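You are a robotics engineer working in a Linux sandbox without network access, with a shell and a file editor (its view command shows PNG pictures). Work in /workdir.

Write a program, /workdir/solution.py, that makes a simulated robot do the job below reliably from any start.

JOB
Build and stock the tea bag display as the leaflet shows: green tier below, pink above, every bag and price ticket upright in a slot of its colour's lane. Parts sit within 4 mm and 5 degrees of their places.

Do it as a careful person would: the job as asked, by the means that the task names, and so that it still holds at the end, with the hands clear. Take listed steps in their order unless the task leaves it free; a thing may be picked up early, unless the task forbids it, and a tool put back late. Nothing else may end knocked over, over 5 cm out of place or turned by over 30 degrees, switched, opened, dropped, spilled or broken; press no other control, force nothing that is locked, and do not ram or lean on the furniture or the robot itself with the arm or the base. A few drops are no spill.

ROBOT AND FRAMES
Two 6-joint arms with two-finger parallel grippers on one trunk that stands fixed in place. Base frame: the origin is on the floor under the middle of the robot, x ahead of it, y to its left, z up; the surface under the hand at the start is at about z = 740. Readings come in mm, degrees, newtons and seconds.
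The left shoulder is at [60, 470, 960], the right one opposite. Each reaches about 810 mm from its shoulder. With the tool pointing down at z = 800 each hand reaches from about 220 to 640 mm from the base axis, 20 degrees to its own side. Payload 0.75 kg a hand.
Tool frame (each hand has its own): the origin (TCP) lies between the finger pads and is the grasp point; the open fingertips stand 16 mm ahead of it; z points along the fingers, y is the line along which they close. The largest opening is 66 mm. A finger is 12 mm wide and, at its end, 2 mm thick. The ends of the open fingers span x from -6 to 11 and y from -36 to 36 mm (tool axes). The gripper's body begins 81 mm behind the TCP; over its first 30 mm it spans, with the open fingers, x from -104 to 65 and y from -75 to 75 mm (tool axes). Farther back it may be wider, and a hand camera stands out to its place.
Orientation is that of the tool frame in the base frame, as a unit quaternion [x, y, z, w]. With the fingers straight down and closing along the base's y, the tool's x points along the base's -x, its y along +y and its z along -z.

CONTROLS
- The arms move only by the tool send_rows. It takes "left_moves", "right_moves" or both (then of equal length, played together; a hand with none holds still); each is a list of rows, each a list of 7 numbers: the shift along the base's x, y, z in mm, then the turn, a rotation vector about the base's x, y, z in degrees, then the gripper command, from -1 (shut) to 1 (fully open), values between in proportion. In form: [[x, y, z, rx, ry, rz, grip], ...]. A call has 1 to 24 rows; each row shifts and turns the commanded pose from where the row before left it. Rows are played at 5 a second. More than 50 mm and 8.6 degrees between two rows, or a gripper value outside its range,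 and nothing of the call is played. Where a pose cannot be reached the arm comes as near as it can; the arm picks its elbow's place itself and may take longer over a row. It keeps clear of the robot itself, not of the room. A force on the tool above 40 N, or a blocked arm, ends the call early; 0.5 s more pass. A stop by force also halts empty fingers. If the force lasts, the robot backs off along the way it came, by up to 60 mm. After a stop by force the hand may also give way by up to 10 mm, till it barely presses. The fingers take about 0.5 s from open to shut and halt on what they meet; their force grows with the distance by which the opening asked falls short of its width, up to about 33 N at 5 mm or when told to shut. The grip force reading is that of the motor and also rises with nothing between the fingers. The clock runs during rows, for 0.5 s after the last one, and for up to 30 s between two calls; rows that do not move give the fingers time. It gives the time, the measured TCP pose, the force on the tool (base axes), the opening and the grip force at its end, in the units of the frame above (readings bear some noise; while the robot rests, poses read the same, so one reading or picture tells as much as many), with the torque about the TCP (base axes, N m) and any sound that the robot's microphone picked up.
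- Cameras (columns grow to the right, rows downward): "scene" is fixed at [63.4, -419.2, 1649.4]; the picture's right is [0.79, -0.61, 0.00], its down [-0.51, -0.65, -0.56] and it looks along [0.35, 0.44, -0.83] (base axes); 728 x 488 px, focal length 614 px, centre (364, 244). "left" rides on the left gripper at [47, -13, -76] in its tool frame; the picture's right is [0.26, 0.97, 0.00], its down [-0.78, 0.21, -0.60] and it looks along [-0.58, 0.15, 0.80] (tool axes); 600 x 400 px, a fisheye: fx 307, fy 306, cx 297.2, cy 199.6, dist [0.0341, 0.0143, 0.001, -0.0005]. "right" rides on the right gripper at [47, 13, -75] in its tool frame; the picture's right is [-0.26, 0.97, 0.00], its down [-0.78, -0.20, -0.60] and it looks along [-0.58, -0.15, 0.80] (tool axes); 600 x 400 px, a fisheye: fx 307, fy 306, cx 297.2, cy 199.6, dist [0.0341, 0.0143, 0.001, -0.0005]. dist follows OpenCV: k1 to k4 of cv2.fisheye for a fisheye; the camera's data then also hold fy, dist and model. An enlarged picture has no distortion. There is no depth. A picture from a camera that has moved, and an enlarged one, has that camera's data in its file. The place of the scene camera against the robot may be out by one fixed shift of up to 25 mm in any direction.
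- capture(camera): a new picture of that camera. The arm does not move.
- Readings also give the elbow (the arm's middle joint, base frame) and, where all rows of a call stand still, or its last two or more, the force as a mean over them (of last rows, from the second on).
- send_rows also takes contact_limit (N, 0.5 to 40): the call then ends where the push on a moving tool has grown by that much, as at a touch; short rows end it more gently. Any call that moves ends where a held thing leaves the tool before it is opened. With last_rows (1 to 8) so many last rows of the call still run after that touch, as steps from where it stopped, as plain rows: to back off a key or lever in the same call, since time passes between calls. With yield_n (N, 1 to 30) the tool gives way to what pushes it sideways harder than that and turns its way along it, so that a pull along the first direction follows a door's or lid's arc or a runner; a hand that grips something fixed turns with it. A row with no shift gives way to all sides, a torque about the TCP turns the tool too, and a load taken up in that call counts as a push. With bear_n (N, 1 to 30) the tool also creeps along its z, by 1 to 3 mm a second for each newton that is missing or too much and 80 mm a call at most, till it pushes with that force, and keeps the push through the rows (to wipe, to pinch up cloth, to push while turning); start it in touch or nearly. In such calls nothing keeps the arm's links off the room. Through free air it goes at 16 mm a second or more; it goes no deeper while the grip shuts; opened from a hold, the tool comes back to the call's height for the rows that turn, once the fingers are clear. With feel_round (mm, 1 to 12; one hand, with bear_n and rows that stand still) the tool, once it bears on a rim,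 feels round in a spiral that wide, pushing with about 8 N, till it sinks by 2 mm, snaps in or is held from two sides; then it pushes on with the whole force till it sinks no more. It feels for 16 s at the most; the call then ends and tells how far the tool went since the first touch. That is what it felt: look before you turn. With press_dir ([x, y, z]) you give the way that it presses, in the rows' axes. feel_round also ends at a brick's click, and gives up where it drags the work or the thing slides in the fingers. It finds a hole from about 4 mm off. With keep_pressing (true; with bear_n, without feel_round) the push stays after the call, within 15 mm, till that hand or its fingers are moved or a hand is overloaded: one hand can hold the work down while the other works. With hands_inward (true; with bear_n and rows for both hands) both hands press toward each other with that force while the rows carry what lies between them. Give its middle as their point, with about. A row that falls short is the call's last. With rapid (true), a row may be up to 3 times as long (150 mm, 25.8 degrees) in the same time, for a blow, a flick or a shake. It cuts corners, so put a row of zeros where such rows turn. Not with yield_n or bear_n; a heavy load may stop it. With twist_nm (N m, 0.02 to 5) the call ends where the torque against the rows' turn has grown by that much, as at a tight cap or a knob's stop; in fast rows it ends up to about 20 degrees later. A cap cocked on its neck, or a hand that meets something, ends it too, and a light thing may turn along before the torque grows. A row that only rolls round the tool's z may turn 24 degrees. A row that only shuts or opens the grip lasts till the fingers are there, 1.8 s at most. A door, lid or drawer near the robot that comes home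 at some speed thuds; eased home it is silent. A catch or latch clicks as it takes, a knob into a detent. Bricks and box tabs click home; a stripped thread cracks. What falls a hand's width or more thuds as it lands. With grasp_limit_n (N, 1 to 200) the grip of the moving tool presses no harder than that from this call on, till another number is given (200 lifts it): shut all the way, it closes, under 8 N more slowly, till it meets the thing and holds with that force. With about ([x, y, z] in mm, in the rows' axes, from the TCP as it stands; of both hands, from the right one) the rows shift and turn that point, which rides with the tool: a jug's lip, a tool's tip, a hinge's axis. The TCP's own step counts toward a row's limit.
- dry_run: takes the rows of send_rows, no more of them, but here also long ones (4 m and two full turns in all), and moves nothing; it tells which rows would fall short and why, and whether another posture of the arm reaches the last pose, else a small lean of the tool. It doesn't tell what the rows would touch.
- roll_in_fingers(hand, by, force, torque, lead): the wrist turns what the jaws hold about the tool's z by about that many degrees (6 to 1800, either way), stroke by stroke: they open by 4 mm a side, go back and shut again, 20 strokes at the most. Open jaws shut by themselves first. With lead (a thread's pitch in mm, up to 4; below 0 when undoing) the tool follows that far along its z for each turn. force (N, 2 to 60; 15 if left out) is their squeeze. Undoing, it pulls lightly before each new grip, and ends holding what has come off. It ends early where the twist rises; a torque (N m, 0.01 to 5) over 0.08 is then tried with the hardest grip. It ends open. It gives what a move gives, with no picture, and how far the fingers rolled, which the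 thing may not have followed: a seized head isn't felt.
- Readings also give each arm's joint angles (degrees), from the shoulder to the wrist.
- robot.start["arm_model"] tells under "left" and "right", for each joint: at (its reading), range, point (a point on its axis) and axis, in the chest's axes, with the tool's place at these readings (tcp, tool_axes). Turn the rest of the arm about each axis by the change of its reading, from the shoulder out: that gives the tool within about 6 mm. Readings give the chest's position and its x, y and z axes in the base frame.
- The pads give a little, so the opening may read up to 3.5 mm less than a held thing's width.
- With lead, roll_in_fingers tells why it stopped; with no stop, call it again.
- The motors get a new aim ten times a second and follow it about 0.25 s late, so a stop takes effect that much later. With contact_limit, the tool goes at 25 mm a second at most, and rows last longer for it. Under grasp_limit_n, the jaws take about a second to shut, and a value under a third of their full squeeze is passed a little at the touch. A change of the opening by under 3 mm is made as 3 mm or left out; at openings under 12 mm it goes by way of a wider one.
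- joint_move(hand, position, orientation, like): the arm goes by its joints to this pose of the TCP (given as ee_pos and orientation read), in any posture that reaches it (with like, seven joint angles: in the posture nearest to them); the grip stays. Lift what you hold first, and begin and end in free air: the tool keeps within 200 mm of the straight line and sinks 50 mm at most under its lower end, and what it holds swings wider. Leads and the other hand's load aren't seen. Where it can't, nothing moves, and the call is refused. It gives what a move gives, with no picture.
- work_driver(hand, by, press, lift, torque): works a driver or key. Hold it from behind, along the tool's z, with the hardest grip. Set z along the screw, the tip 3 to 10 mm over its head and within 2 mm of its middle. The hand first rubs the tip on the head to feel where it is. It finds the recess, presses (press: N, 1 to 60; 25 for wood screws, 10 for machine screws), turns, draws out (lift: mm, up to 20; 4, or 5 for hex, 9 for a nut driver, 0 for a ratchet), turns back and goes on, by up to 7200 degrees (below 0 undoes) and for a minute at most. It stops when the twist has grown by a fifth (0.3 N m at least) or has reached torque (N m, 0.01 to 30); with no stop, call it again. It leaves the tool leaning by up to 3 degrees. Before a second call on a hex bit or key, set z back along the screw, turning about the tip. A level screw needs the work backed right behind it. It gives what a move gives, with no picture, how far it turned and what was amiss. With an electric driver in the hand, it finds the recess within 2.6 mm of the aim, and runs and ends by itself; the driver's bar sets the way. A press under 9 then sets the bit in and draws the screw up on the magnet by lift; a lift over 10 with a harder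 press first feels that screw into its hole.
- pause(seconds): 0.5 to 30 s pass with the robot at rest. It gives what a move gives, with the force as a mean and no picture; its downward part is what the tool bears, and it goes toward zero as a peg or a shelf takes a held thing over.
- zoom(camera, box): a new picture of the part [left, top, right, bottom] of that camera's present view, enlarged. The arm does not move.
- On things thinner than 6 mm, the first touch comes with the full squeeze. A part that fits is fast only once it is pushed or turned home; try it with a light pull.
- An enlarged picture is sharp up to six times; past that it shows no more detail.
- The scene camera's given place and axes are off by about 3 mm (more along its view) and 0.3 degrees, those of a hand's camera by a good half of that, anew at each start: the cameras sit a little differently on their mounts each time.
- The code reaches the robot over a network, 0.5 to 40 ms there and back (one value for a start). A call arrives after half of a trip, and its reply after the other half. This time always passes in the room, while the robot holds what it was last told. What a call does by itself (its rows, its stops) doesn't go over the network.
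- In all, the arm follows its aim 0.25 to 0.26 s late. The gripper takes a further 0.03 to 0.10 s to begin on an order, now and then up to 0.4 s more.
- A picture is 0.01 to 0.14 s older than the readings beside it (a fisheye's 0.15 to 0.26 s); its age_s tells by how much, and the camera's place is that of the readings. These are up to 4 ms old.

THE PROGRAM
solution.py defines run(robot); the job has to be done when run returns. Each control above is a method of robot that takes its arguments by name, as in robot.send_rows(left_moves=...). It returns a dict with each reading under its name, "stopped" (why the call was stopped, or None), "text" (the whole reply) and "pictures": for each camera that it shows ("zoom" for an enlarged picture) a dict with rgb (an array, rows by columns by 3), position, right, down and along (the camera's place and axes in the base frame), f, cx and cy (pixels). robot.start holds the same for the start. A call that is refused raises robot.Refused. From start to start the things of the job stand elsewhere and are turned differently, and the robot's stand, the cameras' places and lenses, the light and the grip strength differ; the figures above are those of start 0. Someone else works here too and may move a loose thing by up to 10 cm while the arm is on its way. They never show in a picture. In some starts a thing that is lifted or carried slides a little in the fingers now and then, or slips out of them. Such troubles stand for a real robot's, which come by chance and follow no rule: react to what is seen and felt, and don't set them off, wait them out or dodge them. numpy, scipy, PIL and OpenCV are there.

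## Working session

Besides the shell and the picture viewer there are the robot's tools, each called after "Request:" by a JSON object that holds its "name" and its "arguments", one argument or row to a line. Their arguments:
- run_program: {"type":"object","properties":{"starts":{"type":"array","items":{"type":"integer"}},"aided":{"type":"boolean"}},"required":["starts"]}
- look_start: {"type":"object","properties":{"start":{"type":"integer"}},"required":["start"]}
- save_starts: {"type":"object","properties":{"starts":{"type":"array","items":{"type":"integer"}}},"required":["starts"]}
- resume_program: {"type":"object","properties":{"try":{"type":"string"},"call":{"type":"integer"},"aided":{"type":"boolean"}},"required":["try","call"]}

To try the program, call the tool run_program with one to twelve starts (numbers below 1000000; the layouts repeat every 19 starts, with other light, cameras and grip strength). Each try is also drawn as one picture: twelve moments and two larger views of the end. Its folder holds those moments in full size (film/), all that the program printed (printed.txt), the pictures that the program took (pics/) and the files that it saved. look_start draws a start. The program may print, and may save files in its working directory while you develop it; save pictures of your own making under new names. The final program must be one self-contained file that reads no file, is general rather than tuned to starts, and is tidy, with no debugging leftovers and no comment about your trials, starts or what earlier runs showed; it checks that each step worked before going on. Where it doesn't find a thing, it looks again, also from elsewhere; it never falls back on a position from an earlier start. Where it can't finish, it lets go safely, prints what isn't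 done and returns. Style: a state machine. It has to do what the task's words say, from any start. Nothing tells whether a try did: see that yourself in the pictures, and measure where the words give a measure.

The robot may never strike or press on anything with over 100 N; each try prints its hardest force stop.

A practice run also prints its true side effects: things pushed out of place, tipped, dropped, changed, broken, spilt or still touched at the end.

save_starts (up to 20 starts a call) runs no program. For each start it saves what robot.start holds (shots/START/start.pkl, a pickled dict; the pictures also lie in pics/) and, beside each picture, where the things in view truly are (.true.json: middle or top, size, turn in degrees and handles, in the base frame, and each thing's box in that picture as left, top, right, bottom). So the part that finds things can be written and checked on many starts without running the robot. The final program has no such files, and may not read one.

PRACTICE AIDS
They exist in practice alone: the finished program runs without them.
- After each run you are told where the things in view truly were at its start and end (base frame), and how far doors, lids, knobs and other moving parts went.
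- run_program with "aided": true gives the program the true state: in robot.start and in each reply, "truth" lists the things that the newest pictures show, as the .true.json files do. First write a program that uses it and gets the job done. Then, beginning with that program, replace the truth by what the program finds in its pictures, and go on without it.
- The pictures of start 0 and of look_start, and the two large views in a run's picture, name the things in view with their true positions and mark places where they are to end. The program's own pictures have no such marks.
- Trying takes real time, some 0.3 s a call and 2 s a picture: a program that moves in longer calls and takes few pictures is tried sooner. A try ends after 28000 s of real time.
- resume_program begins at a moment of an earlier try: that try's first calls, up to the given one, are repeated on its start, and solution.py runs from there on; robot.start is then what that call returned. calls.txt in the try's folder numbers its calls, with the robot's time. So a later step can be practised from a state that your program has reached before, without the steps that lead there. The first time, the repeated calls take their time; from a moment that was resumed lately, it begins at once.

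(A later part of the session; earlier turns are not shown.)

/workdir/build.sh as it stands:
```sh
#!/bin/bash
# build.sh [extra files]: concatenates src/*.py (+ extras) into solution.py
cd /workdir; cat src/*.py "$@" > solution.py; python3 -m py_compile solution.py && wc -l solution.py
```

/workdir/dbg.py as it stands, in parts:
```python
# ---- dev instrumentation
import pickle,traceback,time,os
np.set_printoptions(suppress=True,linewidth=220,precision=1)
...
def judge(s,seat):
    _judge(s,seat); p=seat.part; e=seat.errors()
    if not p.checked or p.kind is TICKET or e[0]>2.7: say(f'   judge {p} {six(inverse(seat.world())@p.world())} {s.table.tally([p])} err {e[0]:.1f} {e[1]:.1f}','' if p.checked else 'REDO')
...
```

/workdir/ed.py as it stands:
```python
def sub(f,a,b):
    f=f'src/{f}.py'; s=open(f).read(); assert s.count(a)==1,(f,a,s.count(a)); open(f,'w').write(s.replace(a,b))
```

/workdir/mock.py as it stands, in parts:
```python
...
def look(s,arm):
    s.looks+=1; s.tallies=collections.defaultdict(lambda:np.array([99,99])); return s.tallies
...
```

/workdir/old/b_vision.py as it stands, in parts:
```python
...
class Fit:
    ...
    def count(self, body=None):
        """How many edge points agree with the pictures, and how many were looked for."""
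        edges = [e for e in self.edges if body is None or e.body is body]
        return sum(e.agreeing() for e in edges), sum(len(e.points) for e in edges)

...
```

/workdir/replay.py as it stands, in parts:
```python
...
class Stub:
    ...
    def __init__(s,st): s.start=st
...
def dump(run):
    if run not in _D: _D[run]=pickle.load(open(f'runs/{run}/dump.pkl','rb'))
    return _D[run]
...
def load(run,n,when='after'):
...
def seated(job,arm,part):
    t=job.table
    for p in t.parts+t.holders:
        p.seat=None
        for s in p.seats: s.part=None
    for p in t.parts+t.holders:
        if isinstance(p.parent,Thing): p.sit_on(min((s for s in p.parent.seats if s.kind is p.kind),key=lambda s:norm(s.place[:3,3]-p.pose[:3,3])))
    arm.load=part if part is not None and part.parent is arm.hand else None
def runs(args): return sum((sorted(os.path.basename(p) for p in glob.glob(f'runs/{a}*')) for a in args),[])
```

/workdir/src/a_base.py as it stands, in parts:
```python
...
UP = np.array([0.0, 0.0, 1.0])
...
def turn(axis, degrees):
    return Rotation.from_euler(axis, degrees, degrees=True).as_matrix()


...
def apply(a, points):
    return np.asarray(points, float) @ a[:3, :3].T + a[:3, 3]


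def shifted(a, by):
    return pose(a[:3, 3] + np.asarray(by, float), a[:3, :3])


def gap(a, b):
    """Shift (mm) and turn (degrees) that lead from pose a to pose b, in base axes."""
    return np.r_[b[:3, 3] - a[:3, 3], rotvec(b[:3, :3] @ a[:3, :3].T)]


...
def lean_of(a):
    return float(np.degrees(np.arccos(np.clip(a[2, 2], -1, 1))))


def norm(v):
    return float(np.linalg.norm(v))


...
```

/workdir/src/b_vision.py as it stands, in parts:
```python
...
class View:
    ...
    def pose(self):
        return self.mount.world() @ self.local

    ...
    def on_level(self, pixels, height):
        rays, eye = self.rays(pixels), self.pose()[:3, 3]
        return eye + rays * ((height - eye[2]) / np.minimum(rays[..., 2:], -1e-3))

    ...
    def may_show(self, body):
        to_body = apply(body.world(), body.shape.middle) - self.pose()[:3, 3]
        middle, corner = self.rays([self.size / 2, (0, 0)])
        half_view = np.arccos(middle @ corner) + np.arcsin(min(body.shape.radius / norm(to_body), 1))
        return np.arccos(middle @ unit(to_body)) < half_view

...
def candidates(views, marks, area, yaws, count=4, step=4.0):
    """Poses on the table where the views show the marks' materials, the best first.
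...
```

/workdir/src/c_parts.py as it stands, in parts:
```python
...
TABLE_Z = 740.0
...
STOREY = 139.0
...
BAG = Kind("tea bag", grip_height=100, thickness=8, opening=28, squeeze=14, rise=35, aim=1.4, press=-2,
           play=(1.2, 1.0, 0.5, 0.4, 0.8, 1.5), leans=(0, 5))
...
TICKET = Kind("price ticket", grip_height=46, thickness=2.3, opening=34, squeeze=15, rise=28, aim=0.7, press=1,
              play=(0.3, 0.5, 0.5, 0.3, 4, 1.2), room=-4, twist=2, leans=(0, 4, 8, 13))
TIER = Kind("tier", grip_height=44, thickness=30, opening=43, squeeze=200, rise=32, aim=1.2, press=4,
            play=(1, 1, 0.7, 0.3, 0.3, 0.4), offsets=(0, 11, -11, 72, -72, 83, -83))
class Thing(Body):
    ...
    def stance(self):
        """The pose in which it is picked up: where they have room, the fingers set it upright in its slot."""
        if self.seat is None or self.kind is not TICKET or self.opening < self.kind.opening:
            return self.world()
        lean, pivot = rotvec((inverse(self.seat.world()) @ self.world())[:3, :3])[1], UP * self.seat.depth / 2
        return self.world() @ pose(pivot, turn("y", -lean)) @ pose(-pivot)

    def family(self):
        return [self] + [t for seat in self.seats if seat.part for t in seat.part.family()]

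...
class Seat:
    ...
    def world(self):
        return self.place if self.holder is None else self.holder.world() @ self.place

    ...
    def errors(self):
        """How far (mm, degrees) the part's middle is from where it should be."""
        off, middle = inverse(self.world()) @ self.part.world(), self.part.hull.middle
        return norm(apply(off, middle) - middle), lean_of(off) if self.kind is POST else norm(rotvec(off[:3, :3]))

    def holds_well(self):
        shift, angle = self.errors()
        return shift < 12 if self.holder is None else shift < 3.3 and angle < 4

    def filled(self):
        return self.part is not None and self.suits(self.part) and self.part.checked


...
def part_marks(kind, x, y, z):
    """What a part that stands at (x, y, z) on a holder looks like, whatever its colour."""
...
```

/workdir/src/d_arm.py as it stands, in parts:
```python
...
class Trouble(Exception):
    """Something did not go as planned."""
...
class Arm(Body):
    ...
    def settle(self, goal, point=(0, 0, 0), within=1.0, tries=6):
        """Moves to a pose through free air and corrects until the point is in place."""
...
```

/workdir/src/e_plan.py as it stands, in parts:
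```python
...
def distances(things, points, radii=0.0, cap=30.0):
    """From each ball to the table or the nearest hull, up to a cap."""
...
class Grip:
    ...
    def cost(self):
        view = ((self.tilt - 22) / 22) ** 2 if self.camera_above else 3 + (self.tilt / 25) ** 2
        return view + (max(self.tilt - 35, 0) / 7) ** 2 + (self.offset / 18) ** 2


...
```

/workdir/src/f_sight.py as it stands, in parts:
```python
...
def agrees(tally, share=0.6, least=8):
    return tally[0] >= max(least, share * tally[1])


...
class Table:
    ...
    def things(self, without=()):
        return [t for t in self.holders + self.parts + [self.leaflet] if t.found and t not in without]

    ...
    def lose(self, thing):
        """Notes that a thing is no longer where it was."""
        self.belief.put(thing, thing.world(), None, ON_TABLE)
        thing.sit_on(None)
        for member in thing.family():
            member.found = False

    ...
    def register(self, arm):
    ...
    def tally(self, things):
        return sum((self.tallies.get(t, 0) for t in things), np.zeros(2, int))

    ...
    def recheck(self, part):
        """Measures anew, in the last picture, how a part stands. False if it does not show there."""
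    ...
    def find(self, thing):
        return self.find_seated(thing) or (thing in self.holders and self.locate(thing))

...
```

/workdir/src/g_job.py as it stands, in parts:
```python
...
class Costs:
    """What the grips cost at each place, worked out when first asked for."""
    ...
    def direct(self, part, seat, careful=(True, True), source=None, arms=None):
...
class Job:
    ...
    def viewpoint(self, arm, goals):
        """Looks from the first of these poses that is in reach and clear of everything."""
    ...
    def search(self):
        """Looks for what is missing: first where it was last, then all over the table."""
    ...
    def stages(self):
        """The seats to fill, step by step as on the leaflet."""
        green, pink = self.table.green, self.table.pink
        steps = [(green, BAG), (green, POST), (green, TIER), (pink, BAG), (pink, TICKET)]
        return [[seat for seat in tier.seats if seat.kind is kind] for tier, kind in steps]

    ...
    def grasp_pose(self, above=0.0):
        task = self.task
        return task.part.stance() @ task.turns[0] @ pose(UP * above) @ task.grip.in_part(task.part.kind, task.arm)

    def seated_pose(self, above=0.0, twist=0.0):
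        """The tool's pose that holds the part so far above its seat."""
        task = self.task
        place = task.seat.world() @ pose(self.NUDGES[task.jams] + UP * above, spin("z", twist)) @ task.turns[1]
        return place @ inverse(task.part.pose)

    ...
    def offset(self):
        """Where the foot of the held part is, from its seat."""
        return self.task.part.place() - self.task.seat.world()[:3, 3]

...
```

```bash
cd /workdir && cat t_insp.py | head -30; ls runs 2>/dev/null | tail -5; cat replay.py | head -40; cat ed.py; cat mock.py
```

```text
from replay import *
for run in runs(sys.argv[1:]):
    out=[]
    for n,L in enumerate(dump(run)['looks']):
        if L['state']!='inspect' or n<85 or len(out)>3: continue
        job,arm,part=load(run,n,'before'); seated(job,arm,part); t=job.table; t.register(arm); r=[]
        for s in t.pink.seats:
            if s.kind is TICKET and s.part:
                ok=t.recheck(s.part); r.append('%d/%d%s %.1f'%(*t.tally([s.part]),'' if ok else 'X',six(inverse(s.world())@s.part.world())[4]))
        if r: out.append(f'L{n}{arm.side[0]} '+', '.join(r))
    print(run,' | '.join(out),flush=True)
020_start47
020_start48
020_start49
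020_start54
020_start56
"""rebuilds the belief and the view of one look of a run"""
from dev import *
exec(src())
np.set_printoptions(suppress=True,linewidth=220,precision=2)
def six(a): return np.r_[a[:3,3],rotvec(a[:3,:3])]
class Stub:
    Refused=Exception
    def __init__(s,st): s.start=st
_D={}
def dump(run):
    if run not in _D: _D[run]=pickle.load(open(f'runs/{run}/dump.pkl','rb'))
    return _D[run]
def picfile(run,n):
    fs=sorted((f for f in glob.glob(f'runs/{run}/pics/*.png') if not os.path.basename(f).startswith('000') and ('left' in f or 'right' in f)),key=lambda f:int(os.path.basename(f).split('_')[0]))
    return fs[n]
def load(run,n,when='after'):
    D=dump(run); L=D['looks'][n]; st=D.get('start') or pickle.load(open(f'shots/{int(run.split("start")[1])%19}/start.pkl','rb'))
    job=Job(Stub(st)); B=job.belief; states,cov=L[when]
    for a,q in zip(job.arms,L['joints']): a.joints=q
    B.restore(([(s,None if p is None else B.bodies[p]) for s,p in states],cov.astype(float)))
    for b,f,name in zip(B.bodies,L['found'],L['names']):
        b.found=f
        if isinstance(b,Thing) and b.kind in (BAG,TICKET) and name.split()[0] in TAGS: b.colour=name.split()[0]; b.shape=part_shape(b.kind,b.colour)
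    arm=job.arms[HANDS.index(L['side'])]; arm.mount,arm.gains,arm.opening=L['mount'],L['gains'],L['opening']
    job.table.view=View(loadpic(picfile(run,n)),arm.gains,arm.camera,np.eye(4))
    job.table.tallies=collections.defaultdict(lambda:np.zeros(2,int))
    return job,arm,(B.bodies[L['part']] if L['part'] is not None else None)
def show(job,things=None,k=3,box=None,dots=True):
    t=job.table; es=[Edges(t.view,b,job.belief.solids()) for b in (things or t.targets(t.view))]; es=[e for e in es if len(e.points)]
    for e in es: e.search(1.5)
    im=overlay(t.view,es if dots else [],k)
    return im if box is None else im[box[1]*k:box[3]*k,box[0]*k:box[2]*k]
def seated(job,arm,part):
    t=job.table
    for p in t.parts+t.holders:
        p.seat=None
        for s in p.seats: s.part=None
    for p in t.parts+t.holders:
        if isinstance(p.parent,Thing): p.sit_on(min((s for s in p.parent.seats if s.kind is p.kind),key=lambda s:norm(s.place[:3,3]-p.pose[:3,3])))
    arm.load=part if part is not None and part.parent is arm.hand else None
def sub(f,a,b):
    f=f'src/{f}.py'; s=open(f).read(); assert s.count(a)==1,(f,a,s.count(a)); open(f,'w').write(s.replace(a,b))
"""planner-only test: perfect robot, perfect sight"""
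from dev import *
import time,traceback
exec(src())
class Bot:
    Refused=Exception
    def __init__(s,st):
        s.start=st; s.p={h:pose(st[h+'_ee_pos'],Rotation.from_quat(st[h+'_orientation']).as_matrix()) for h in HANDS}; s.o={h:66 for h in HANDS}; s.calls=0; s.rows=0
    def rep(s):
        s.calls+=1; r={'stopped':None}
        for h in HANDS: r[h+'_ee_pos']=s.p[h][:3,3]; r[h+'_orientation']=Rotation.from_matrix(s.p[h][:3,:3]).as_quat(); r[h+'_opening']=s.o[h]; r[h+'_ft_force']=np.zeros(3)
        return r
    def joint_move(s,hand,position,orientation,like): s.p[hand]=pose(position,Rotation.from_quat(orientation).as_matrix()); return s.rep()
    def send_rows(s,**k):
        for h in HANDS:
            rows=k.get(h+'_moves',[]); assert len(rows)<=24; s.rows+=len(rows)
            for r in rows:
                assert norm(r[:3])<=50 and norm(r[3:6])<=8.6; s.p[h]=moved(s.p[h],np.array(r[:6])); s.o[h]=max((r[6]+1)*33,0) if r[6]>-1 else s.job.task.part.kind.thickness
        return s.rep()
Arm._lag=lambda s,q,sd:np.zeros(6)
def look(s,arm):
    s.looks+=1; s.tallies=collections.defaultdict(lambda:np.array([99,99])); return s.tallies
Table.look=look; Table.looks=0; Table.refit=lambda *a,**k:True; Table.recheck=lambda *a,**k:True
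def setup(n,seed=0):
    st=pickle.load(open(f'shots/{n}/start.pkl','rb')); T=json.load(open(f'shots/{n}/pics/000_scene.true.json'))['things']; rng=np.random.default_rng(n+seed)
    bot=Bot(st); job=bot.job=Job(bot); t=job.table
    fp=lambda x:flat_pose(*x['centre'][:2],740,x['yaw']+90)
    t.green.pose,t.pink.pose=fp(T[0]),fp(T[1])
    for cad,bags in zip(t.stores,(T[2:8],T[8:14])):
        c=np.mean([b['centre'] for b in bags],0); cad.pose=flat_pose(c[0],c[1],740,bags[0]['yaw']+90)
        for seat,b in zip(cad.seats,sorted(bags,key=lambda b:b['centre'][0])): seat.part.colour=b['name'].split('-')[0]
    a,b=np.array(T[14]['centre']),np.array(T[15]['centre']); u=unit(b-a); c=(a+b)/2+np.cross(u,UP)*24
    t.stores[2].pose=flat_pose(c[0],c[1],740,np.degrees(np.arctan2(u[1],u[0])))
    t.stores[3].pose=flat_pose(rng.choice([340,600,600])+T[0]['centre'][0]-535,t.stores[0].place()[1]+135,740,rng.uniform(-35,35))
    for seat,c in zip(t.stores[3].seats,('blue','red','yellow')): seat.part.colour=c
    for x in t.holders+t.parts: x.found=True
    Table.find=lambda s,h:True
    return bot,job
if __name__=='__main__':
  for n in map(int,sys.argv[1:]):
    bot,job=setup(n); t0=time.time(); log=[]; state=job.survey
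    try:
        while state:
            if state==job.approach:
                k=job.task; log.append(f"{k.arm.side[0].upper()}{(k.part.colour or 'p')[0]}{'' if k.seat.suits(k.part) else '*'}:{k.grip.tilt}{'' if k.grip.camera_above else 'v'}{'o%d'%k.grip.offset if k.grip.offset else ''}{'L%.0f'%lean_of(k.turns[0]) if lean_of(k.turns[0])>1 else ''}({k.cost:.0f})")
            last=state; state=state()
    except Trouble as e: log.append(f'!!! {last.__name__} {e}')
    except Exception: traceback.print_exc()
    print(n,len(log),f'{time.time()-t0:.0f}s calls {bot.calls} rows {bot.rows}',job.front.place[:2,3].round(),' '.join(l for l in log if '!' in l or 'L' in l[1:] or '*' in l or float(l[l.index('(')+1:-1])>14),flush=True)
```

```bash
cd /workdir && cp -r src old/src_ctx6 && cat > t_insp2.py <<'E'
from replay import *
for run in runs(sys.argv[1:]):
    out=[]
    for n,L in enumerate(dump(run)['looks']):
        if L['state']!='inspect': continue
        job,arm,part=load(run,n,'before'); seated(job,arm,part); t=job.table; t.register(arm); r=[]
        tier=t.pink if any(s.part for s in t.pink.seats) else t.green
        for s in tier.seats:
            if s.part:
                t0=t.tally([s.part]); ok=t.recheck(s.part); t1=t.tally([s.part])
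                if not ok or t1[0]<.7*t1[1] or (t0[1]<18 and s.kind is BAG) or not s.holds_well(): r.append(f'{s.part} {t0}{t1}{"" if ok else "X"}{"" if s.holds_well() else " e%.1f %.1f"%s.errors()}')
        if r: out.append(f'L{n}{arm.side[0]} '+', '.join(r))
    print(run,' | '.join(out),flush=True)
E
timeout 550 ./py t_insp2.py 020 019 2>&1 | cut -c1-330; grep -h -A1 '^  align' runs/020_*/log.txt runs/019_*/log.txt | grep BAD | grep -o '[a-z]* tier\[[ 0-9]*\]' | sort | uniq -c | sort -rn | head
```

```text
020_start34 L63r red tea bag [0 0][0 0]X, yellow tea bag [34 43][28 46], red tea bag [6 7][6 7]X, post [0 0][0 0]X, post [0 0][0 0]X, post [24 39][24 39] | L64l blue tea bag [0 0][0 0]X, blue tea bag [7 7][7 7]X, post [25 40][25 40], post [0 0][0 0]X, post [0 0][0 0]X
020_start38 L68r red tea bag [0 0][0 0]X, red tea bag [5 7][5 7]X, post [0 0][0 0]X, post [0 0][0 0]X, post [17 33][18 33] | L69l blue tea bag [0 0][0 0]X, blue tea bag [6 7][6 7]X, post [28 41][28 41], post [0 0][0 0]X, post [0 0][0 0]X | L111l red tea bag [0 0][0 0]X, blue tea bag [0 0][0 0]X, blue tea bag [0 0][0 0]X | L112r 
020_start39 L59r red tea bag [0 0][0 0]X, red tea bag [5 6][5 6]X, post [0 0][0 0]X, post [0 0][0 0]X, post [21 43][21 42] | L60l blue tea bag [0 0][0 0]X, blue tea bag [2 3][2 3]X, post [16 42][16 42]X, post [0 0][0 0]X, post [0 0][0 0]X | L102l red tea bag [0 0][0 0]X, blue tea bag [0 0][0 0]X, blue tea bag [0 0][0 0]X | L103r
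020_start40 L62r red tea bag [0 0][0 0]X, red tea bag [6 8][6 8]X, post [0 0][0 0]X, post [0 0][0 0]X, post [25 42][25 41] | L63l blue tea bag [0 0][0 0]X, blue tea bag [6 7][6 7]X, post [0 0][0 0]X, post [0 0][0 0]X | L107l red tea bag [0 0][0 0]X, blue tea bag [0 0][0 0]X, blue tea bag [0 0][0 0]X | L108r red tea bag [0 0][0 0
020_start43 L69r red tea bag [0 0][0 0]X, red tea bag [4 6][4 6]X, post [0 0][0 0]X, post [0 0][0 0]X | L70l blue tea bag [0 0][0 0]X, blue tea bag [11 11][11 11], post [0 0][0 0]X, post [0 0][0 0]X | L112l red tea bag [0 0][0 0]X, blue tea bag [0 0][0 0]X, blue tea bag [0 0][0 0]X | L113r red tea bag [0 0][0 0]X, blue tea bag [
020_start44 L58r red tea bag [0 0][0 0]X, red tea bag [8 9][8 9], post [0 0][0 0]X, post [0 0][0 0]X, post [26 40][26 40] | L59l blue tea bag [0 0][0 0]X, blue tea bag [9 9][8 9], post [24 38][24 39], post [0 0][0 0]X, post [0 0][0 0]X | L102l red tea bag [0 0][0 0]X, blue tea bag [0 0][0 0]X, blue tea bag [0 0][0 0]X | L103r re
020_start45 L66r red tea bag [0 0][0 0]X, red tea bag [6 7][6 7]X, post [0 0][0 0]X, post [0 0][0 0]X, post [20 40][20 40] | L67l blue tea bag [1 1][1 1]X, blue tea bag [12 12][12 12], post [22 38][22 38], post [0 0][0 0]X, post [0 0][0 0]X | L109l red tea bag [0 0][0 0]X, blue tea bag [0 0][0 0]X, blue tea bag [0 0][0 0]X | L11
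020_start47 L69r red tea bag [0 0][0 0]X, red tea bag [6 7][6 7]X, post [0 0][0 0]X, post [0 0][0 0]X, post [22 39][23 39] | L70l blue tea bag [0 0][0 0]X, blue tea bag [7 7][7 7]X, post [27 39][27 40], post [0 0][0 0]X, post [0 0][0 0]X | L113l red tea bag [0 0][0 0]X, blue tea bag [0 0][0 0]X, blue tea bag [0 0][0 0]X | L114r 
020_start48 L64r red tea bag [0 0][0 0]X, red tea bag [8 9][8 9], post [0 0][0 0]X, post [0 0][0 0]X | L65l blue tea bag [0 0][0 0]X, blue tea bag [1 1][1 1]X, post [0 0][0 0]X, post [0 0][0 0]X | L107l red tea bag [0 0][0 0]X, blue tea bag [0 0][0 0]X, blue tea bag [0 0][0 0]X | L108r red tea bag [0 0][0 0]X, blue tea bag [0 0]
020_start49 L59r red tea bag [0 0][0 0]X, red tea bag [6 8][6 8]X, post [0 0][0 0]X, post [0 0][0 0]X, post [14 28][14 28] | L60l blue tea bag [1 1][1 1]X, blue tea bag [10 10][9 9], post [27 41][27 41], post [0 0][0 0]X, post [0 0][0 0]X | L102l red tea bag [0 0][0 0]X, blue tea bag [0 0][0 0]X, blue tea bag [0 0][0 0]X | L103r
020_start54 L62r red tea bag [0 0][0 0]X, red tea bag [5 6][5 6]X, post [0 0][0 0]X, post [0 0][0 0]X | L63l blue tea bag [0 0][0 0]X, blue tea bag [5 5][5 5]X, post [0 0][0 0]X, post [0 0][0 0]X | L105l red tea bag [1 3][1 3]X, blue tea bag [0 0][0 0]X, blue tea bag [0 0][0 0]X | L106r red tea bag [0 0][0 0]X, blue tea bag [1 1
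020_start56 L58r red tea bag [0 0][0 0]X, red tea bag [3 4][3 4]X, post [0 0][0 0]X, post [0 0][0 0]X, post [25 41][25 41] | L59l blue tea bag [0 0][0 0]X, blue tea bag [7 7][7 7]X, post [28 41][28 41], post [0 0][0 0]X, post [0 0][0 0]X | L101l red tea bag [0 0][0 0]X, blue tea bag [0 0][0 0]X, blue tea bag [0 0][0 0]X | L102r 
019_start15 L62r red tea bag [0 0][0 0]X, red tea bag [4 6][4 6]X, post [0 0][0 0]X, post [0 0][0 0]X, post [22 36][21 34] | L63l blue tea bag [0 0][0 0]X, blue tea bag [7 7][7 7]X, post [23 38][23 38], post [0 0][0 0]X, post [0 0][0 0]X
019_start22 L73r red tea bag [0 0][0 0]X, red tea bag [7 8][8 8], post [0 0][0 0]X, post [0 0][0 0]X, post [23 40][22 39] | L74l blue tea bag [0 0][0 0]X, blue tea bag [7 7][7 7]X, post [0 0][0 0]X, post [0 0][0 0]X | L115l red tea bag [0 0][0 0]X, blue tea bag [0 0][0 0]X, blue tea bag [0 0][0 0]X | L116r red tea bag [0 0][0 0]
019_start23 L62r red tea bag [0 0][0 0]X, red tea bag [6 7][6 7]X, post [0 0][0 0]X, post [0 0][0 0]X, post [19 31][19 30] | L63l blue tea bag [0 0][0 0]X, blue tea bag [2 3][2 3]X, post [0 0][0 0]X, post [0 0][0 0]X | L104l red tea bag [0 0][0 0]X, blue tea bag [0 0][0 0]X, blue tea bag [0 0][0 0]X | L105r red tea bag [0 0][0 0
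019_start28 L70r red tea bag [0 0][0 0]X, red tea bag [5 5][5 5]X, post [0 0][0 0]X, post [0 0][0 0]X, post [25 40][25 39] | L71l blue tea bag [1 1][1 1]X, blue tea bag [10 12][10 12], post [0 0][0 0]X, post [0 0][0 0]X
019_start29 
019_start30 L61r red tea bag [0 0][0 0]X, red tea bag [6 7][6 7]X, post [0 0][0 0]X, post [0 0][0 0]X, post [11 25][11 25]X | L62l blue tea bag [0 0][0 0]X, blue tea bag [3 4][3 4]X, post [26 40][26 40], post [0 0][0 0]X, post [0 0][0 0]X
019_start31 L64r red tea bag [0 0][0 0]X, yellow tea bag [35 46][30 46], red tea bag [6 7][6 7]X, post [0 0][0 0]X, post [0 0][0 0]X, post [19 30][18 30] | L65l blue tea bag [0 0][0 0]X, blue tea bag [9 9][10 10], post [15 26][15 26], post [0 0][0 0]X, post [0 0][0 0]X | L106l red tea bag [0 0][0 0]X, blue tea bag [0 0][0 0]X, b
019_start32 L64r red tea bag [0 0][0 0]X, red tea bag [5 6][5 6]X, post [0 0][0 0]X, post [0 0][0 0]X | L65l blue tea bag [0 0][0 0]X, blue tea bag [6 7][6 7]X, post [0 0][0 0]X, post [0 0][0 0]X | L111l red tea bag [0 0][0 0]X, blue tea bag [0 0][0 0]X, blue tea bag [0 0][0 0]X | L112r red tea bag [0 0][0 0]X, blue tea bag [0 0
019_start33 L80r red tea bag [0 0][0 0]X, red tea bag [6 7][6 7]X, post [0 0][0 0]X, post [0 0][0 0]X, post [13 28][14 27] | L81l blue tea bag [0 0][0 0]X, blue tea bag [8 8][8 9], post [17 31][17 31], post [0 0][0 0]X, post [0 0][0 0]X | L128l red tea bag [0 0][0 0]X, blue tea bag [0 0][0 0]X, blue tea bag [0 0][0 0]X | L129r r
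019_start35 L62r red tea bag [0 0][0 0]X, red tea bag [6 7][6 7]X, post [0 0][0 0]X, post [0 0][0 0]X, post [25 38][25 37] | L63l blue tea bag [0 0][0 0]X, blue tea bag [6 7][6 7]X, post [0 0][0 0]X, post [0 0][0 0]X
019_start36 L71r red tea bag [0 0][0 0]X, red tea bag [9 9][9 9], post [0 0][0 0]X, post [0 0][0 0]X, post [18 37][18 37] | L72l blue tea bag [0 0][0 0]X, blue tea bag [6 6][6 6]X, post [21 40][21 40], post [0 0][0 0]X, post [0 0][0 0]X | L118l red tea bag [0 0][0 0]X, blue tea bag [0 0][0 0]X, blue tea bag [0 0][0 0]X | L119r r
019_start37 L58r red tea bag [0 0][0 0]X, red tea bag [6 9][ 8 10], post [0 0][0 0]X, post [0 0][0 0]X, post [27 40][26 39] | L59l blue tea bag [0 0][0 0]X, blue tea bag [6 6][6 6]X, post [23 39][23 39], post [0 0][0 0]X, post [0 0][0 0]X
      2 green tier[116 197]
      1 pink tier[49 99]
      1 pink tier[46 95]
      1 pink tier[43 73]
      1 pink tier[36 71]
      1 pink tier[36 69]
      1 pink tier[36 65]
      1 pink tier[33 61]
      1 pink tier[33 58]
      1 pink tier[29 52]
```

```bash
cd /workdir && cat > t_align.py <<'E'
import re,glob,sys
rows=[]
for f in glob.glob('runs/01[6-9]_*/log.txt')+glob.glob('runs/02*/log.txt'):
    st=None;task=''
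    for l in open(f):
        if l.startswith('TASK'): task=l.split(' from')[0]
        m=re.match(r'  (\w+) c\d+',l)
        if m: st=m[1]
        if st=='align' and l.startswith('   look'):
            a=re.search(r'all \[ *(\d+) +(\d+)\]',l); rows.append((int(a[1])/max(int(a[2]),1),a[2],f.split('/')[1],l.split()[1],task,l.split('BAD')[-1].strip() if 'BAD' in l else ''))
            for m in re.finditer(r'(\w+ tier)\[ *(\d+) +(\d+)\]',l):
                if int(m[2])<.5*int(m[3]): print(f.split('/')[1],l.split()[1],task,m[0])
print(len(rows))
for r in sorted(rows)[:6]: print(r)
E
python3 t_align.py
```

```text
018_start7 20 TASK left pink tier green tier[19 50]
018_start7 107 TASK left yellow price ticket pink tier[20 60]
018_start7 111 TASK left red price ticket pink tier[12 31]
019_start29 21 TASK right pink tier green tier[ 47 128]
019_start28 22 TASK left pink tier green tier[40 82]
018_start15 14 TASK right green tier green tier[ 87 201]
018_start15 20 TASK right pink tier green tier[14 43]
018_start4 14 TASK right green tier green tier[ 58 198]
018_start4 16 TASK right green tier pink tier[131 264]
018_start4 20 TASK right pink tier green tier[25 73]
018_start4 20 TASK right pink tier pink tier[150 316]
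018_start4 28 TASK left blue tea bag green tier[ 18 163]
019_start23 20 TASK right pink tier green tier[34 93]
019_start30 16 TASK left green tier green tier[34 85]
019_start30 90 TASK right blue tea bag pink tier[46 95]
019_start30 98 TASK left red tea bag pink tier[49 99]
019_start22 31 TASK right pink tier green tier[ 50 121]
017_start2 26 TASK left green tier green tier[24 56]
017_start2 26 TASK left green tier pink tier[ 76 236]
018_start10 20 TASK right pink tier green tier[ 42 106]
019_start37 16 TASK right green tier green tier[45 99]
018_start6 16 TASK right green tier green tier[31 91]
019_start36 20 TASK left pink tier green tier[ 35 105]
019_start36 107 TASK left yellow price ticket pink tier[21 52]
019_start35 20 TASK left green tier green tier[26 94]
017_start1 16 TASK right green tier green tier[32 74]
018_start11 16 TASK left green tier green tier[30 63]
018_start8 26 TASK left green tier green tier[30 71]
018_start8 26 TASK left green tier pink tier[ 69 247]
018_start8 27 TASK left green tier green tier[26 59]
019_start31 20 TASK right pink tier green tier[20 95]
019_start31 49 TASK right post green tier[15 50]
019_start31 50 TASK right post green tier[14 46]
017_start5 30 TASK left pink tier green tier[27 75]
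019_start15 20 TASK right pink tier green tier[28 82]
018_start14 49 TASK right post pink tier[16 36]
020_start43 23 TASK left pink tier green tier[ 47 107]
020_start34 20 TASK right pink tier green tier[26 77]
020_start34 109 TASK left blue price ticket green tier[ 5 24]
020_start34 120 TASK left blue price ticket green tier[ 5 26]
020_start34 130 TASK left blue price ticket green tier[ 6 24]
020_start34 131 TASK left blue price ticket green tier[ 5 20]
020_start34 142 TASK left blue price ticket green tier[ 7 24]
020_start34 153 TASK left blue price ticket green tier[10 27]
020_start34 164 TASK left blue price ticket green tier[ 8 22]
020_start49 16 TASK left green tier green tier[32 81]
020_start56 16 TASK right green tier green tier[33 68]
020_start56 87 TASK left red tea bag pink tier[ 56 113]
020_start48 21 TASK right pink tier green tier[ 72 155]
020_start54 20 TASK left green tier green tier[ 37 111]
020_start45 20 TASK left pink tier green tier[27 58]
020_start47 22 TASK left pink tier green tier[ 38 103]
020_start38 20 TASK left pink tier green tier[ 46 100]
020_start38 101 TASK left yellow price ticket pink tier[26 55]
020_start39 96 TASK left red price ticket pink tier[21 55]
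971
(0.29292929292929293, '198', '018_start4', '14', 'TASK right green tier', 'green tier[ 58 198]')
(0.3113207547169811, '318', '018_start8', '26', 'TASK left green tier', 'green tier[30 71] pink tier[ 69 247]')
(0.3424657534246575, '292', '017_start2', '26', 'TASK left green tier', 'green tier[24 56] pink tier[ 76 236]')
(0.43283582089552236, '201', '018_start15', '14', 'TASK right green tier', 'green tier[ 87 201]')
(0.4498714652956298, '389', '018_start4', '20', 'TASK right pink tier', 'green tier[25 73] pink tier[150 316]')
(0.49063670411985016, '267', '018_start4', '16', 'TASK right green tier', 'pink tier[131 264]')
```

```bash
cd /workdir && cat > t_moved.py <<'E'
from replay import *
rng=np.random.default_rng(0)
R0,R1=[],[]
for run in runs(sys.argv[1:]):
    for n,L in enumerate(dump(run)['looks']):
        if L['state']!='align' or rng.random()>.3: continue
        res=[]
        for k in range(2):
            job,arm,part=load(run,n,'before'); seated(job,arm,part); t=job.table
            if part is t.green or (part is t.pink and n<40): break
            root=t.green
            if k:
                a=rng.uniform(0,6.28); d=rng.uniform(20,100); root.pose=shifted(root.pose,(d*np.cos(a),d*np.sin(a),0))@pose(rot=turn('z',rng.uniform(-8,8)))
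            t.register(arm); fam=[x for x in root.family()]
            g,w=t.tally(fam); res.append((g/max(w,1),w))
        if res: R0.append(res[0]); R1.append(res[1]+(round(d),part.kind.name[:3]))
print(len(R0)); print('same',[(round(a,2),int(b)) for a,b in sorted(R0)[:8]], 'few',sorted(int(b) for a,b in R0)[:5]); print('moved',[(round(a,2),int(b),c,d) for a,b,c,d in sorted(R1)[::-1][:14]], 'few',sorted(int(r[1]) for r in R1)[:8])
E
timeout 570 ./py t_moved.py 020 2>&1 | tail
```

```text
99
same [(np.float64(0.0), 0), (np.float64(0.0), 0), (np.float64(0.29), 38), (np.float64(0.55), 228), (np.float64(0.67), 186), (np.float64(0.68), 183), (np.float64(0.69), 153), (np.float64(0.72), 221)] few [0, 0, 26, 38, 40]
moved [(np.float64(0.94), 155, 25, 'pri'), (np.float64(0.87), 146, 27, 'pri'), (np.float64(0.62), 143, 49, 'tea'), (np.float64(0.45), 182, 89, 'tea'), (np.float64(0.37), 252, 22, 'pos'), (np.float64(0.37), 124, 71, 'tea'), (np.float64(0.36), 135, 22, 'pri'), (np.float64(0.36), 188, 54, 'pri'), (np.float64(0.34), 169, 34, 'pri'), (np.float64(0.34), 184, 36, 'pri'), (np.float64(0.34), 186, 27, 'tea'), (np.float64(0.31), 172, 29, 'tea'), (np.float64(0.25), 89, 80, 'pri'), (np.float64(0.21), 19, 93, 'pri')] few [0, 0, 0, 19, 20, 22, 28, 30]
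```

```bash
cd /workdir && cat > e1.py <<'E'
from ed import sub
# 1 tilt limit, failures
sub('c_parts','    room: float = 2.5\n','    room: float = 2.5\n    steepest: float = 50.0\n')
sub('c_parts','room=-4, twist=2,','room=-4, steepest=34, twist=2,')
sub('c_parts','play=(1, 1, 0.7, 0.3, 0.3, 0.4), offsets','play=(1, 1, 0.7, 0.3, 0.3, 0.4), steepest=45, offsets')
sub('e_plan','if kind is not TIER or tilt <= 45]','if tilt <= kind.steepest]')
sub('g_job','''    def __init__(self, table, arms):
        self.table, self.arms = table, arms
''','''    def __init__(self, table, arms, failures):
        self.table, self.arms, self.failures = table, arms, failures
''')
sub('g_job','''            total = ends[0][0] + ends[1][0] + [grip.cost() for grip in grips]
''','''            failed = [task.grip for task in self.failures if task.arm is arm and task.seat is seat]
            total = ends[0][0] + ends[1][0] + [grip.cost() + 4 * (len(failed) + failed.count(grip)) for grip in grips]
''')
sub('g_job','''        table, costs = self.table, Costs(self.table, self.arms)
        if self.waiting and''','''        table, costs = self.table, Costs(self.table, self.arms, self.failures)
        if len(table.green.family()) > 1 and not self.front.filled():
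            self.front.place = table.green.world()
            table.green.sit_on(self.front)
            self.judge(self.front)
            return self.choose
        if self.waiting and''')
sub('g_job','''            self.task = costs.direct(table.pink, self.back)
        else:''','''            self.task = costs.direct(table.pink, self.back)
        elif self.back.filled():
            self.task = costs.direct(table.green, self.front)
        else:''')
sub('g_job','costs, kind = Costs(self.table, self.arms), seats[0].kind','costs, kind = Costs(self.table, self.arms, self.failures), seats[0].kind')
sub('g_job','''        self.away, self.inspected, self.setbacks, self.given_up = set(), set(), 0, False
''','''        self.away, self.inspected, self.failures = set(), set(), []
        self.step, self.setbacks, self.given_up = 0, 0, False
''')
sub('g_job','''        task = self.task
        task.seat, task.origin, task.turns =''','''        task = self.task
        self.failures.append(dataclasses.replace(task))
        task.seat, task.origin, task.turns =''')
sub('a_base','import collections\nimport functools\nimport itertools\nfrom dataclasses import dataclass\n','import functools\nimport itertools\nfrom dataclasses import dataclass, replace\n')
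sub('g_job','dataclasses.replace(task)','replace(task)')
# 2 early floor
sub('g_job','arm.settle(self.seated_pose(floor), part.pose','arm.settle(self.seated_pose(max(floor, self.offset()[2] - 3)), part.pose')
# 3 inspection
sub('g_job','''        for step, seats in enumerate(self.stages()):
            if not all(seat.filled() for seat in seats):
                self.inspected.discard(step)
                self.task''','''        for step, seats in enumerate(self.stages()):
            if not all(seat.filled() for seat in seats):
                self.step = step
                self.task''')
sub('g_job','''        part.sit_on(None)
        arm.load = part
''','''        part.sit_on(None)
        arm.load = part
        self.inspected.discard(self.step)
''')
sub('g_job','''        if self.table.recheck(part):
            return self.grasp
        holder = part.parent
        self.table.lose(holder if holder and not agrees(self.table.tally(holder.family()), 0.4) else part)
        raise Trouble(f"the {part} is not where it was")
''','''        if not self.table.recheck(part):
            holder = part.parent
            self.table.lose(holder if holder and not agrees(self.table.tally(holder.family()), 0.4) else part)
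            raise Trouble(f"the {part} is not where it was")
        if part.seat is self.task.seat and part.seat.holds_well():
            part.checked = True
            return self.choose
        return self.grasp
''')
sub('g_job','''            for seat in tier.seats if self.viewpoint(arm, goals) else ():
                if seat.part is not None and seat.part.checked and self.table.recheck(seat.part):
                    self.judge(seat)
''','''            for seat in tier.seats if self.viewpoint(arm, goals) else ():
                if seat.filled() and self.table.tally([seat.part])[1] >= 18:
                    if self.table.recheck(seat.part):
                        self.judge(seat)
                    elif not agrees(self.table.tally([seat.part]), 0.25, 0):
                        self.table.lose(seat.part)
''')
# 4 narrow regrip
sub('c_parts','''        """The pose in which it is picked up: where they have room, the fingers set it upright in its slot."""
        if self.seat is None or self.kind is not TICKET or self.opening < self.kind.opening:''','''        """The pose in which it is picked up: the fingers set a ticket upright in its slot."""
        if self.seat is None or self.kind is not TICKET:''')
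sub('g_job','''        if part.opening < kind.opening:
            arm.settle(self.grasp_pose(19), within=0.9)
        arm.settle(self.grasp_pose(), within=1.5)
''','''        if part.opening < kind.opening:
            self.straddle()
        else:
            arm.settle(self.grasp_pose(), within=1.5)
''')
sub('g_job','''    def lift(self):
''','''    def straddle(self):
        """With little room to open, the fingers go over the part's top edge and then draw it upright."""
        part = self.task.part
        top = UP * part.hull.high[2]
        edge = apply(part.world(), top) - apply(part.stance(), top)
        for above, aside in ((19, 1), (9, 1), (6, 0)):
            self.task.arm.settle(shifted(self.grasp_pose(above), edge * aside), within=0.9)

    def lift(self):
''')
# 5 moved target
sub('g_job','''            self.table.look(arm)
            off = norm(self.offset()[:2])
''','''            self.table.look(arm)
            if seat.holder is not None and self.table.has_moved(seat.holder.root()):
                self.table.lose(seat.holder.root())
                raise Trouble(f"the {seat.holder} is not where it was")
            off = norm(self.offset()[:2])
''')
sub('c_parts','''    def sit_on(self, seat):''','''    def root(self):
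        return self if self.parent is None else self.parent.root()

    def sit_on(self, seat):''')
sub('f_sight','''    def merit(self, things):''','''    def has_moved(self, holder):
        good, tested = self.tally(holder.family())
        return tested >= 60 and good < 0.5 * tested

    def merit(self, things):''')
sub('f_sight','''            part.found = True
            part.sit_on(seat)''','''            part.set_found(True)
            part.sit_on(seat)''')
sub('f_sight','        part.found = bool(fits)\n','        part.set_found(bool(fits))\n')
sub('f_sight','''        for member in thing.family():
            member.found = False
''','''        thing.set_found(False)
''')
sub('f_sight','''            for thing in family:
                thing.found = False
        return False''','''            holder.set_found(False)
        return False''')
sub('c_parts','''    def root(self):''','''    def set_found(self, found):
        for member in self.family():
            member.found = found

    def root(self):''')
E
python3 e1.py; grep -n collections src/*.py; sed -i 's/^import pickle,traceback,time,os/import pickle,traceback,time,os,collections/' dbg.py; grep -n "collections" dev.py replay.py mock.py | head
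```

```text
replay.py:26:    job.table.tallies=collections.defaultdict(lambda:np.zeros(2,int))
mock.py:22:    s.looks+=1; s.tallies=collections.defaultdict(lambda:np.array([99,99])); return s.tallies
```

```bash
cd /workdir && cat > e2.py <<'E'
from ed import sub
sub('g_job','''            if seat.holder is not None and self.table.has_moved(seat.holder.root()):
                self.table.lose(seat.holder.root())
                raise Trouble(f"the {seat.holder} is not where it was")
            off =''','''            if seat.holder is not None:
                self.confirm(seat.holder.root())
            off =''')
sub('g_job','''    def insert(self):
''','''    def confirm(self, holder):
        if self.table.has_moved(holder):
            self.table.lose(holder)
            self.table.find(holder)
            self.task.setbacks += 1
            raise Trouble(f"the {holder} is not where it was")

    def insert(self):
''')
sub('g_job','''            return self.turn_back
        return self.carry
''','''            return self.turn_back
        return self.carry if task.seat.holder is None or task.seat.holder.found else self.give_up
''')
sub('f_sight','''        """Searches the last picture for a holder that stands on the table."""
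        view, family = self.view, holder.family()
        marks = holder.marks + [mark for seat in holder.seats if seat.part
                                for mark in part_marks(seat.kind, *seat.place[:3, 3])]
        x, y = view.on_level(view.centre, TABLE_Z)[:2]
        for score, place in candidates([view], marks, (x - 260, x + 260, y - 300, y + 300), np.arange(-60, 61, 4), 3):
''','''        """Searches the last picture for a holder that stands on the table, first where it was last."""
        view, family = self.view, holder.family()
        x, y = view.on_level(view.centre, TABLE_Z)[:2]
        places = [(1, holder.pose)] if view.may_show(holder) and lean_of(holder.pose) < 0.1 else []
        places += candidates([view], holder.all_marks(), (x - 260, x + 260, y - 300, y + 300), np.arange(-60, 61, 4), 3)
        for score, place in places:
''')
sub('f_sight','''            if agrees(sum(own), 0.7, min(34, 11 * len(own)) if holder in self.stores else 60) and all(agrees(tally, 0.4, 4) for tally in own):
''','''            if holder in self.stores:
                fits = agrees(sum(own), 0.7, min(34, 11 * len(own))) and all(agrees(tally, 0.4, 4) for tally in own)
            else:
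                fits = agrees(sum(own), 0.7, 60)
            if fits:
''')
sub('c_parts','''    def set_found(self, found):''','''    def all_marks(self):
        """The colours to look for, with what stands on it; a tier on top hides all else."""
        parts = [seat for seat in self.seats if seat.part]
        for seat in parts:
            if seat.kind is TIER:
                return [(x, y, z + STOREY, *rest) for x, y, z, *rest in seat.part.all_marks()]
        return self.marks + [mark for seat in parts for mark in part_marks(seat.kind, *seat.place[:3, 3])]

    def set_found(self, found):''')
E
python3 e2.py; cat > t_loc.py <<'E'
from replay import *
rng=np.random.default_rng(0)
for run in runs(sys.argv[1:]):
    out=[]
    for n,L in enumerate(dump(run)['looks']):
        if not (L['state']=='inspect' or L['state']=='align' and n>26 and rng.random()<.12): continue
        r=''
        for k in range(2):
            job,arm,part=load(run,n,'after'); seated(job,arm,part); t=job.table; root=t.green; true=root.pose
            for p in t.parts: p.checked=True
            a=rng.uniform(0,6.28); d=rng.uniform(30,100)*k; root.pose=shifted(root.pose,(d*np.cos(a),d*np.sin(a),0))
            t.lose(root); ok=t.find(root); e=norm(gap(true,root.pose)[:3])
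            r+=('+' if e<2 else f'!{e:.0f}') if ok else '-'
        out.append(f'{n}{L["state"][0]}{len(root.family())}{r}')
    print(run,*out,flush=True)
E
grep -n "import" dev.py | head -3; sed -i '1a import collections' dev.py; timeout 570 ./py t_loc.py 020_start38 020_start39 020_start40 020_start43 020_start44 020_start45 2>&1 | tail
```

```text
1:import json,pickle,glob,sys,numpy as np,cv2
2:from PIL import Image
13:import os
020_start38 33a3+- 53a7+- 68i11+- 69i11++ 111i21+- 112i21+-
020_start39 37a5+- 41a6+- 49a8+- 59i11+- 60i11+- 102i21+- 103i21+-
020_start40 28a2++ 62i11++ 63i11+- 66a11-- 75a13+- 107i21+- 108i21+-
020_start43 47a6+- 55a7+- 67a10+- 69i11+- 70i11+- 112i21+- 113i21+-
020_start44 40a6+- 58i11++ 59i11+- 71a13++ 95a19+- 102i21+- 103i21+-
020_start45 66i11+- 67i11+- 79a13++ 103a19+- 109i21+- 110i21+-
```

```bash
cd /workdir && python3 - <<'E'
from ed import sub
sub('f_sight','''            if score < 0.65 or distances(self.things(family), place[None, :3, 3] + UP * 20)[0] < 15:
''','''            if score < (0.65 if store else 0.4) or distances(self.things(family), place[None, :3, 3] + UP * 20)[0] < 15:
''')
sub('f_sight','''        view, family = self.view, holder.family()
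        x, y = view.on_level''','''        view, family, store = self.view, holder.family(), holder in self.stores
        x, y = view.on_level''')
sub('f_sight','            if holder in self.stores:\n                fits','            if store:\n                fits')
E
timeout 570 ./py t_loc.py 020_start38 020_start39 020_start40 020_start43 020_start44 020_start45 2>&1 | tail
```

```text
020_start38 33a3++ 53a7+- 68i11++ 69i11++ 111i21++ 112i21++
020_start39 37a5+- 41a6+- 49a8++ 59i11++ 60i11++ 102i21++ 103i21++
020_start40 28a2++ 62i11++ 63i11++ 66a11-- 75a13++ 107i21++ 108i21++
020_start43 47a6+- 55a7+- 67a10+- 69i11++ 70i11++ 112i21++ 113i21++
020_start44 40a6+- 58i11++ 59i11++ 71a13++ 95a19+- 102i21++ 103i21++
020_start45 66i11++ 67i11++ 79a13++ 103a19+- 109i21++ 110i21++
```

```bash
cd /workdir && python3 - <<'E'
from ed import sub
sub('f_sight','''            if score < (0.65 if store else 0.4) or distances''','''            if score < enough or distances''')
sub('f_sight','''        x, y = view.on_level(view.centre, TABLE_Z)[:2]
        places =''','''        enough = 0.65 if store or len(family) == 1 else 0.4
        x, y = view.on_level(view.centre, TABLE_Z)[:2]
        places =''')
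E
sed -i 's/^Table.look=look; /Table.has_moved=lambda *a:False; Table.look=look; /' mock.py; (timeout 570 ./py mock.py 0 1 2 3 4 5 6 7 8 9 > m1.txt 2>&1 &  timeout 570 ./py mock.py 10 11 12 13 14 15 16 17 18 > m2.txt 2>&1; wait); cat m1.txt m2.txt | cut -c1-220
```

```text
0 24 43s calls 425 rows 3688 [365.  30.] 
1 22 39s calls 394 rows 3455 [352. -22.] 
2 22 39s calls 384 rows 3374 [362.   1.] 
3 23 39s calls 412 rows 3590 [409. -26.] Ly:15L13(20)
4 23 45s calls 406 rows 3532 [376. -25.] 
5 24 40s calls 421 rows 3678 [380.  37.] 
6 22 40s calls 395 rows 3486 [360. -24.] 
7 25 49s calls 447 rows 3916 [353.  76.] 
8 22 37s calls 391 rows 3445 [362.  -1.] 
9 24 41s calls 430 rows 3757 [367.  37.] Lr:34L5(11)
10 24 34s calls 427 rows 3699 [424. -35.] Rg:28vo-72(26) Ly*:0L13(22) Lr:8L4(11)
11 22 40s calls 386 rows 3341 [360.  13.] 
12 23 40s calls 411 rows 3531 [370. -44.] 
13 22 40s calls 384 rows 3316 [374.   0.] 
14 24 48s calls 425 rows 3700 [413.  23.] 
15 25 42s calls 442 rows 3849 [360. -98.] Lb*:22(3) Lb*:15(6)
16 22 39s calls 392 rows 3432 [372.   0.] 
17 26 51s calls 458 rows 3986 [349.  97.] Rr*:22(3)
18 22 40s calls 395 rows 3457 [357. -15.] 
```

```bash
cd /workdir && cat ev.py; cat brief.py; ls runs/020_start56 | head -20; ./build.sh dbg.py; python3 -c "import ast;ast.parse(open('solution.py').read())"
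```

```text
"""ev.py RUN...: the task and the few log lines round each trouble"""
import sys,re
for run in sys.argv[1:]:
    L=[re.sub(r'\s+',' ',l).replace('[ ','[').replace('camera_above=','').replace('offset=','').replace('price ticket','T').replace('tea bag','B') for l in open(f'runs/{run}/log.txt')]; seen=set(); print('==',run)
    for i,l in enumerate(L):
        if l.startswith('!') and 'does not go in' not in l:
            t=next((x for x in L[i::-1] if x.startswith('TASK')),''); key=(t[:25],l[:30])
            if key in seen: continue
            seen.add(key); print(t[5:150]); print('\n'.join('   '+x[:125] for x in L[i-3:i+1] if not x.startswith(('TASK',' REPLY'))))
            j=i+1
            while j<len(L) and not L[j].startswith('TASK'): j+=1
            print('    ->',' '.join(x.split()[0]+(x.split()[1] if x.startswith(' look') else '') for x in L[i+1:j] if x.strip() and not x.startswith((' move','left','right',' REPLY')))[:150],'|',L[j][5:75] if j<len(L) else '')
import sys,re
L=open(f'runs/{sys.argv[1]}/log.txt').read().split('\n'); out=[]; st=''
for l in L:
    if l.startswith('TASK'):
        m=re.match(r'TASK (\w)\w+ (.*) from .* to \[(.*)\] Grip\(tilt=(\d+), camera_above=(\w)\w+, offset=(-?\d+).*cost (\S+)',l); out.append(f'\n{m[1]} {m[2].replace(" tea bag","")} t{m[4]}{"" if m[5]=="T" else "v"}{"" if m[6]=="0" else " o"+m[6]}:')
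    elif re.match(r'  \w',l): st=l.split()[0]; out.append(' '+st[:2].upper() if st in('grasp','align','insert') else ' *'+l.strip() if st not in('lift','carry','release','verify','survey') else '')
    elif l.startswith('   move') and st in('grasp','align'): out.append('.')
    elif l.startswith('   move') and st=='insert': out.append(re.sub(r'\s+',' ',' '+re.search(r'off (\[\s*\S+\s+\S+\s+\S+)',l)[1]+']').replace('[ ','['))
    elif l.startswith('   opening'): out.append(' '+l.split()[1])
    elif l.startswith('   look') and st=='verify': out.append(' V'+l.split()[1]+re.sub(r'\s+',' ',l[l.index('part')+4:l.index(']',l.index('seat'))+1]).replace('[ ','['))
    elif l.startswith('   REPLY') or l.startswith('!'): out.append('\n    '+l.strip()[:200])
    elif l.startswith('   judge'): out.append(' J:'+re.sub(r'\s+',' ',l[9:]).replace(' price ticket','T').replace(' tea bag',''))
    elif l.startswith('real'): out.append('\n'+l)
print(''.join(out))
L000.jpg
L001.jpg
L002.jpg
L003.jpg
L004.jpg
L005.jpg
L006.jpg
L007.jpg
L008.jpg
L009.jpg
L010.jpg
L011.jpg
L012.jpg
L013.jpg
L014.jpg
L015.jpg
L016.jpg
L017.jpg
L018.jpg
L019.jpg
2009 solution.py
```

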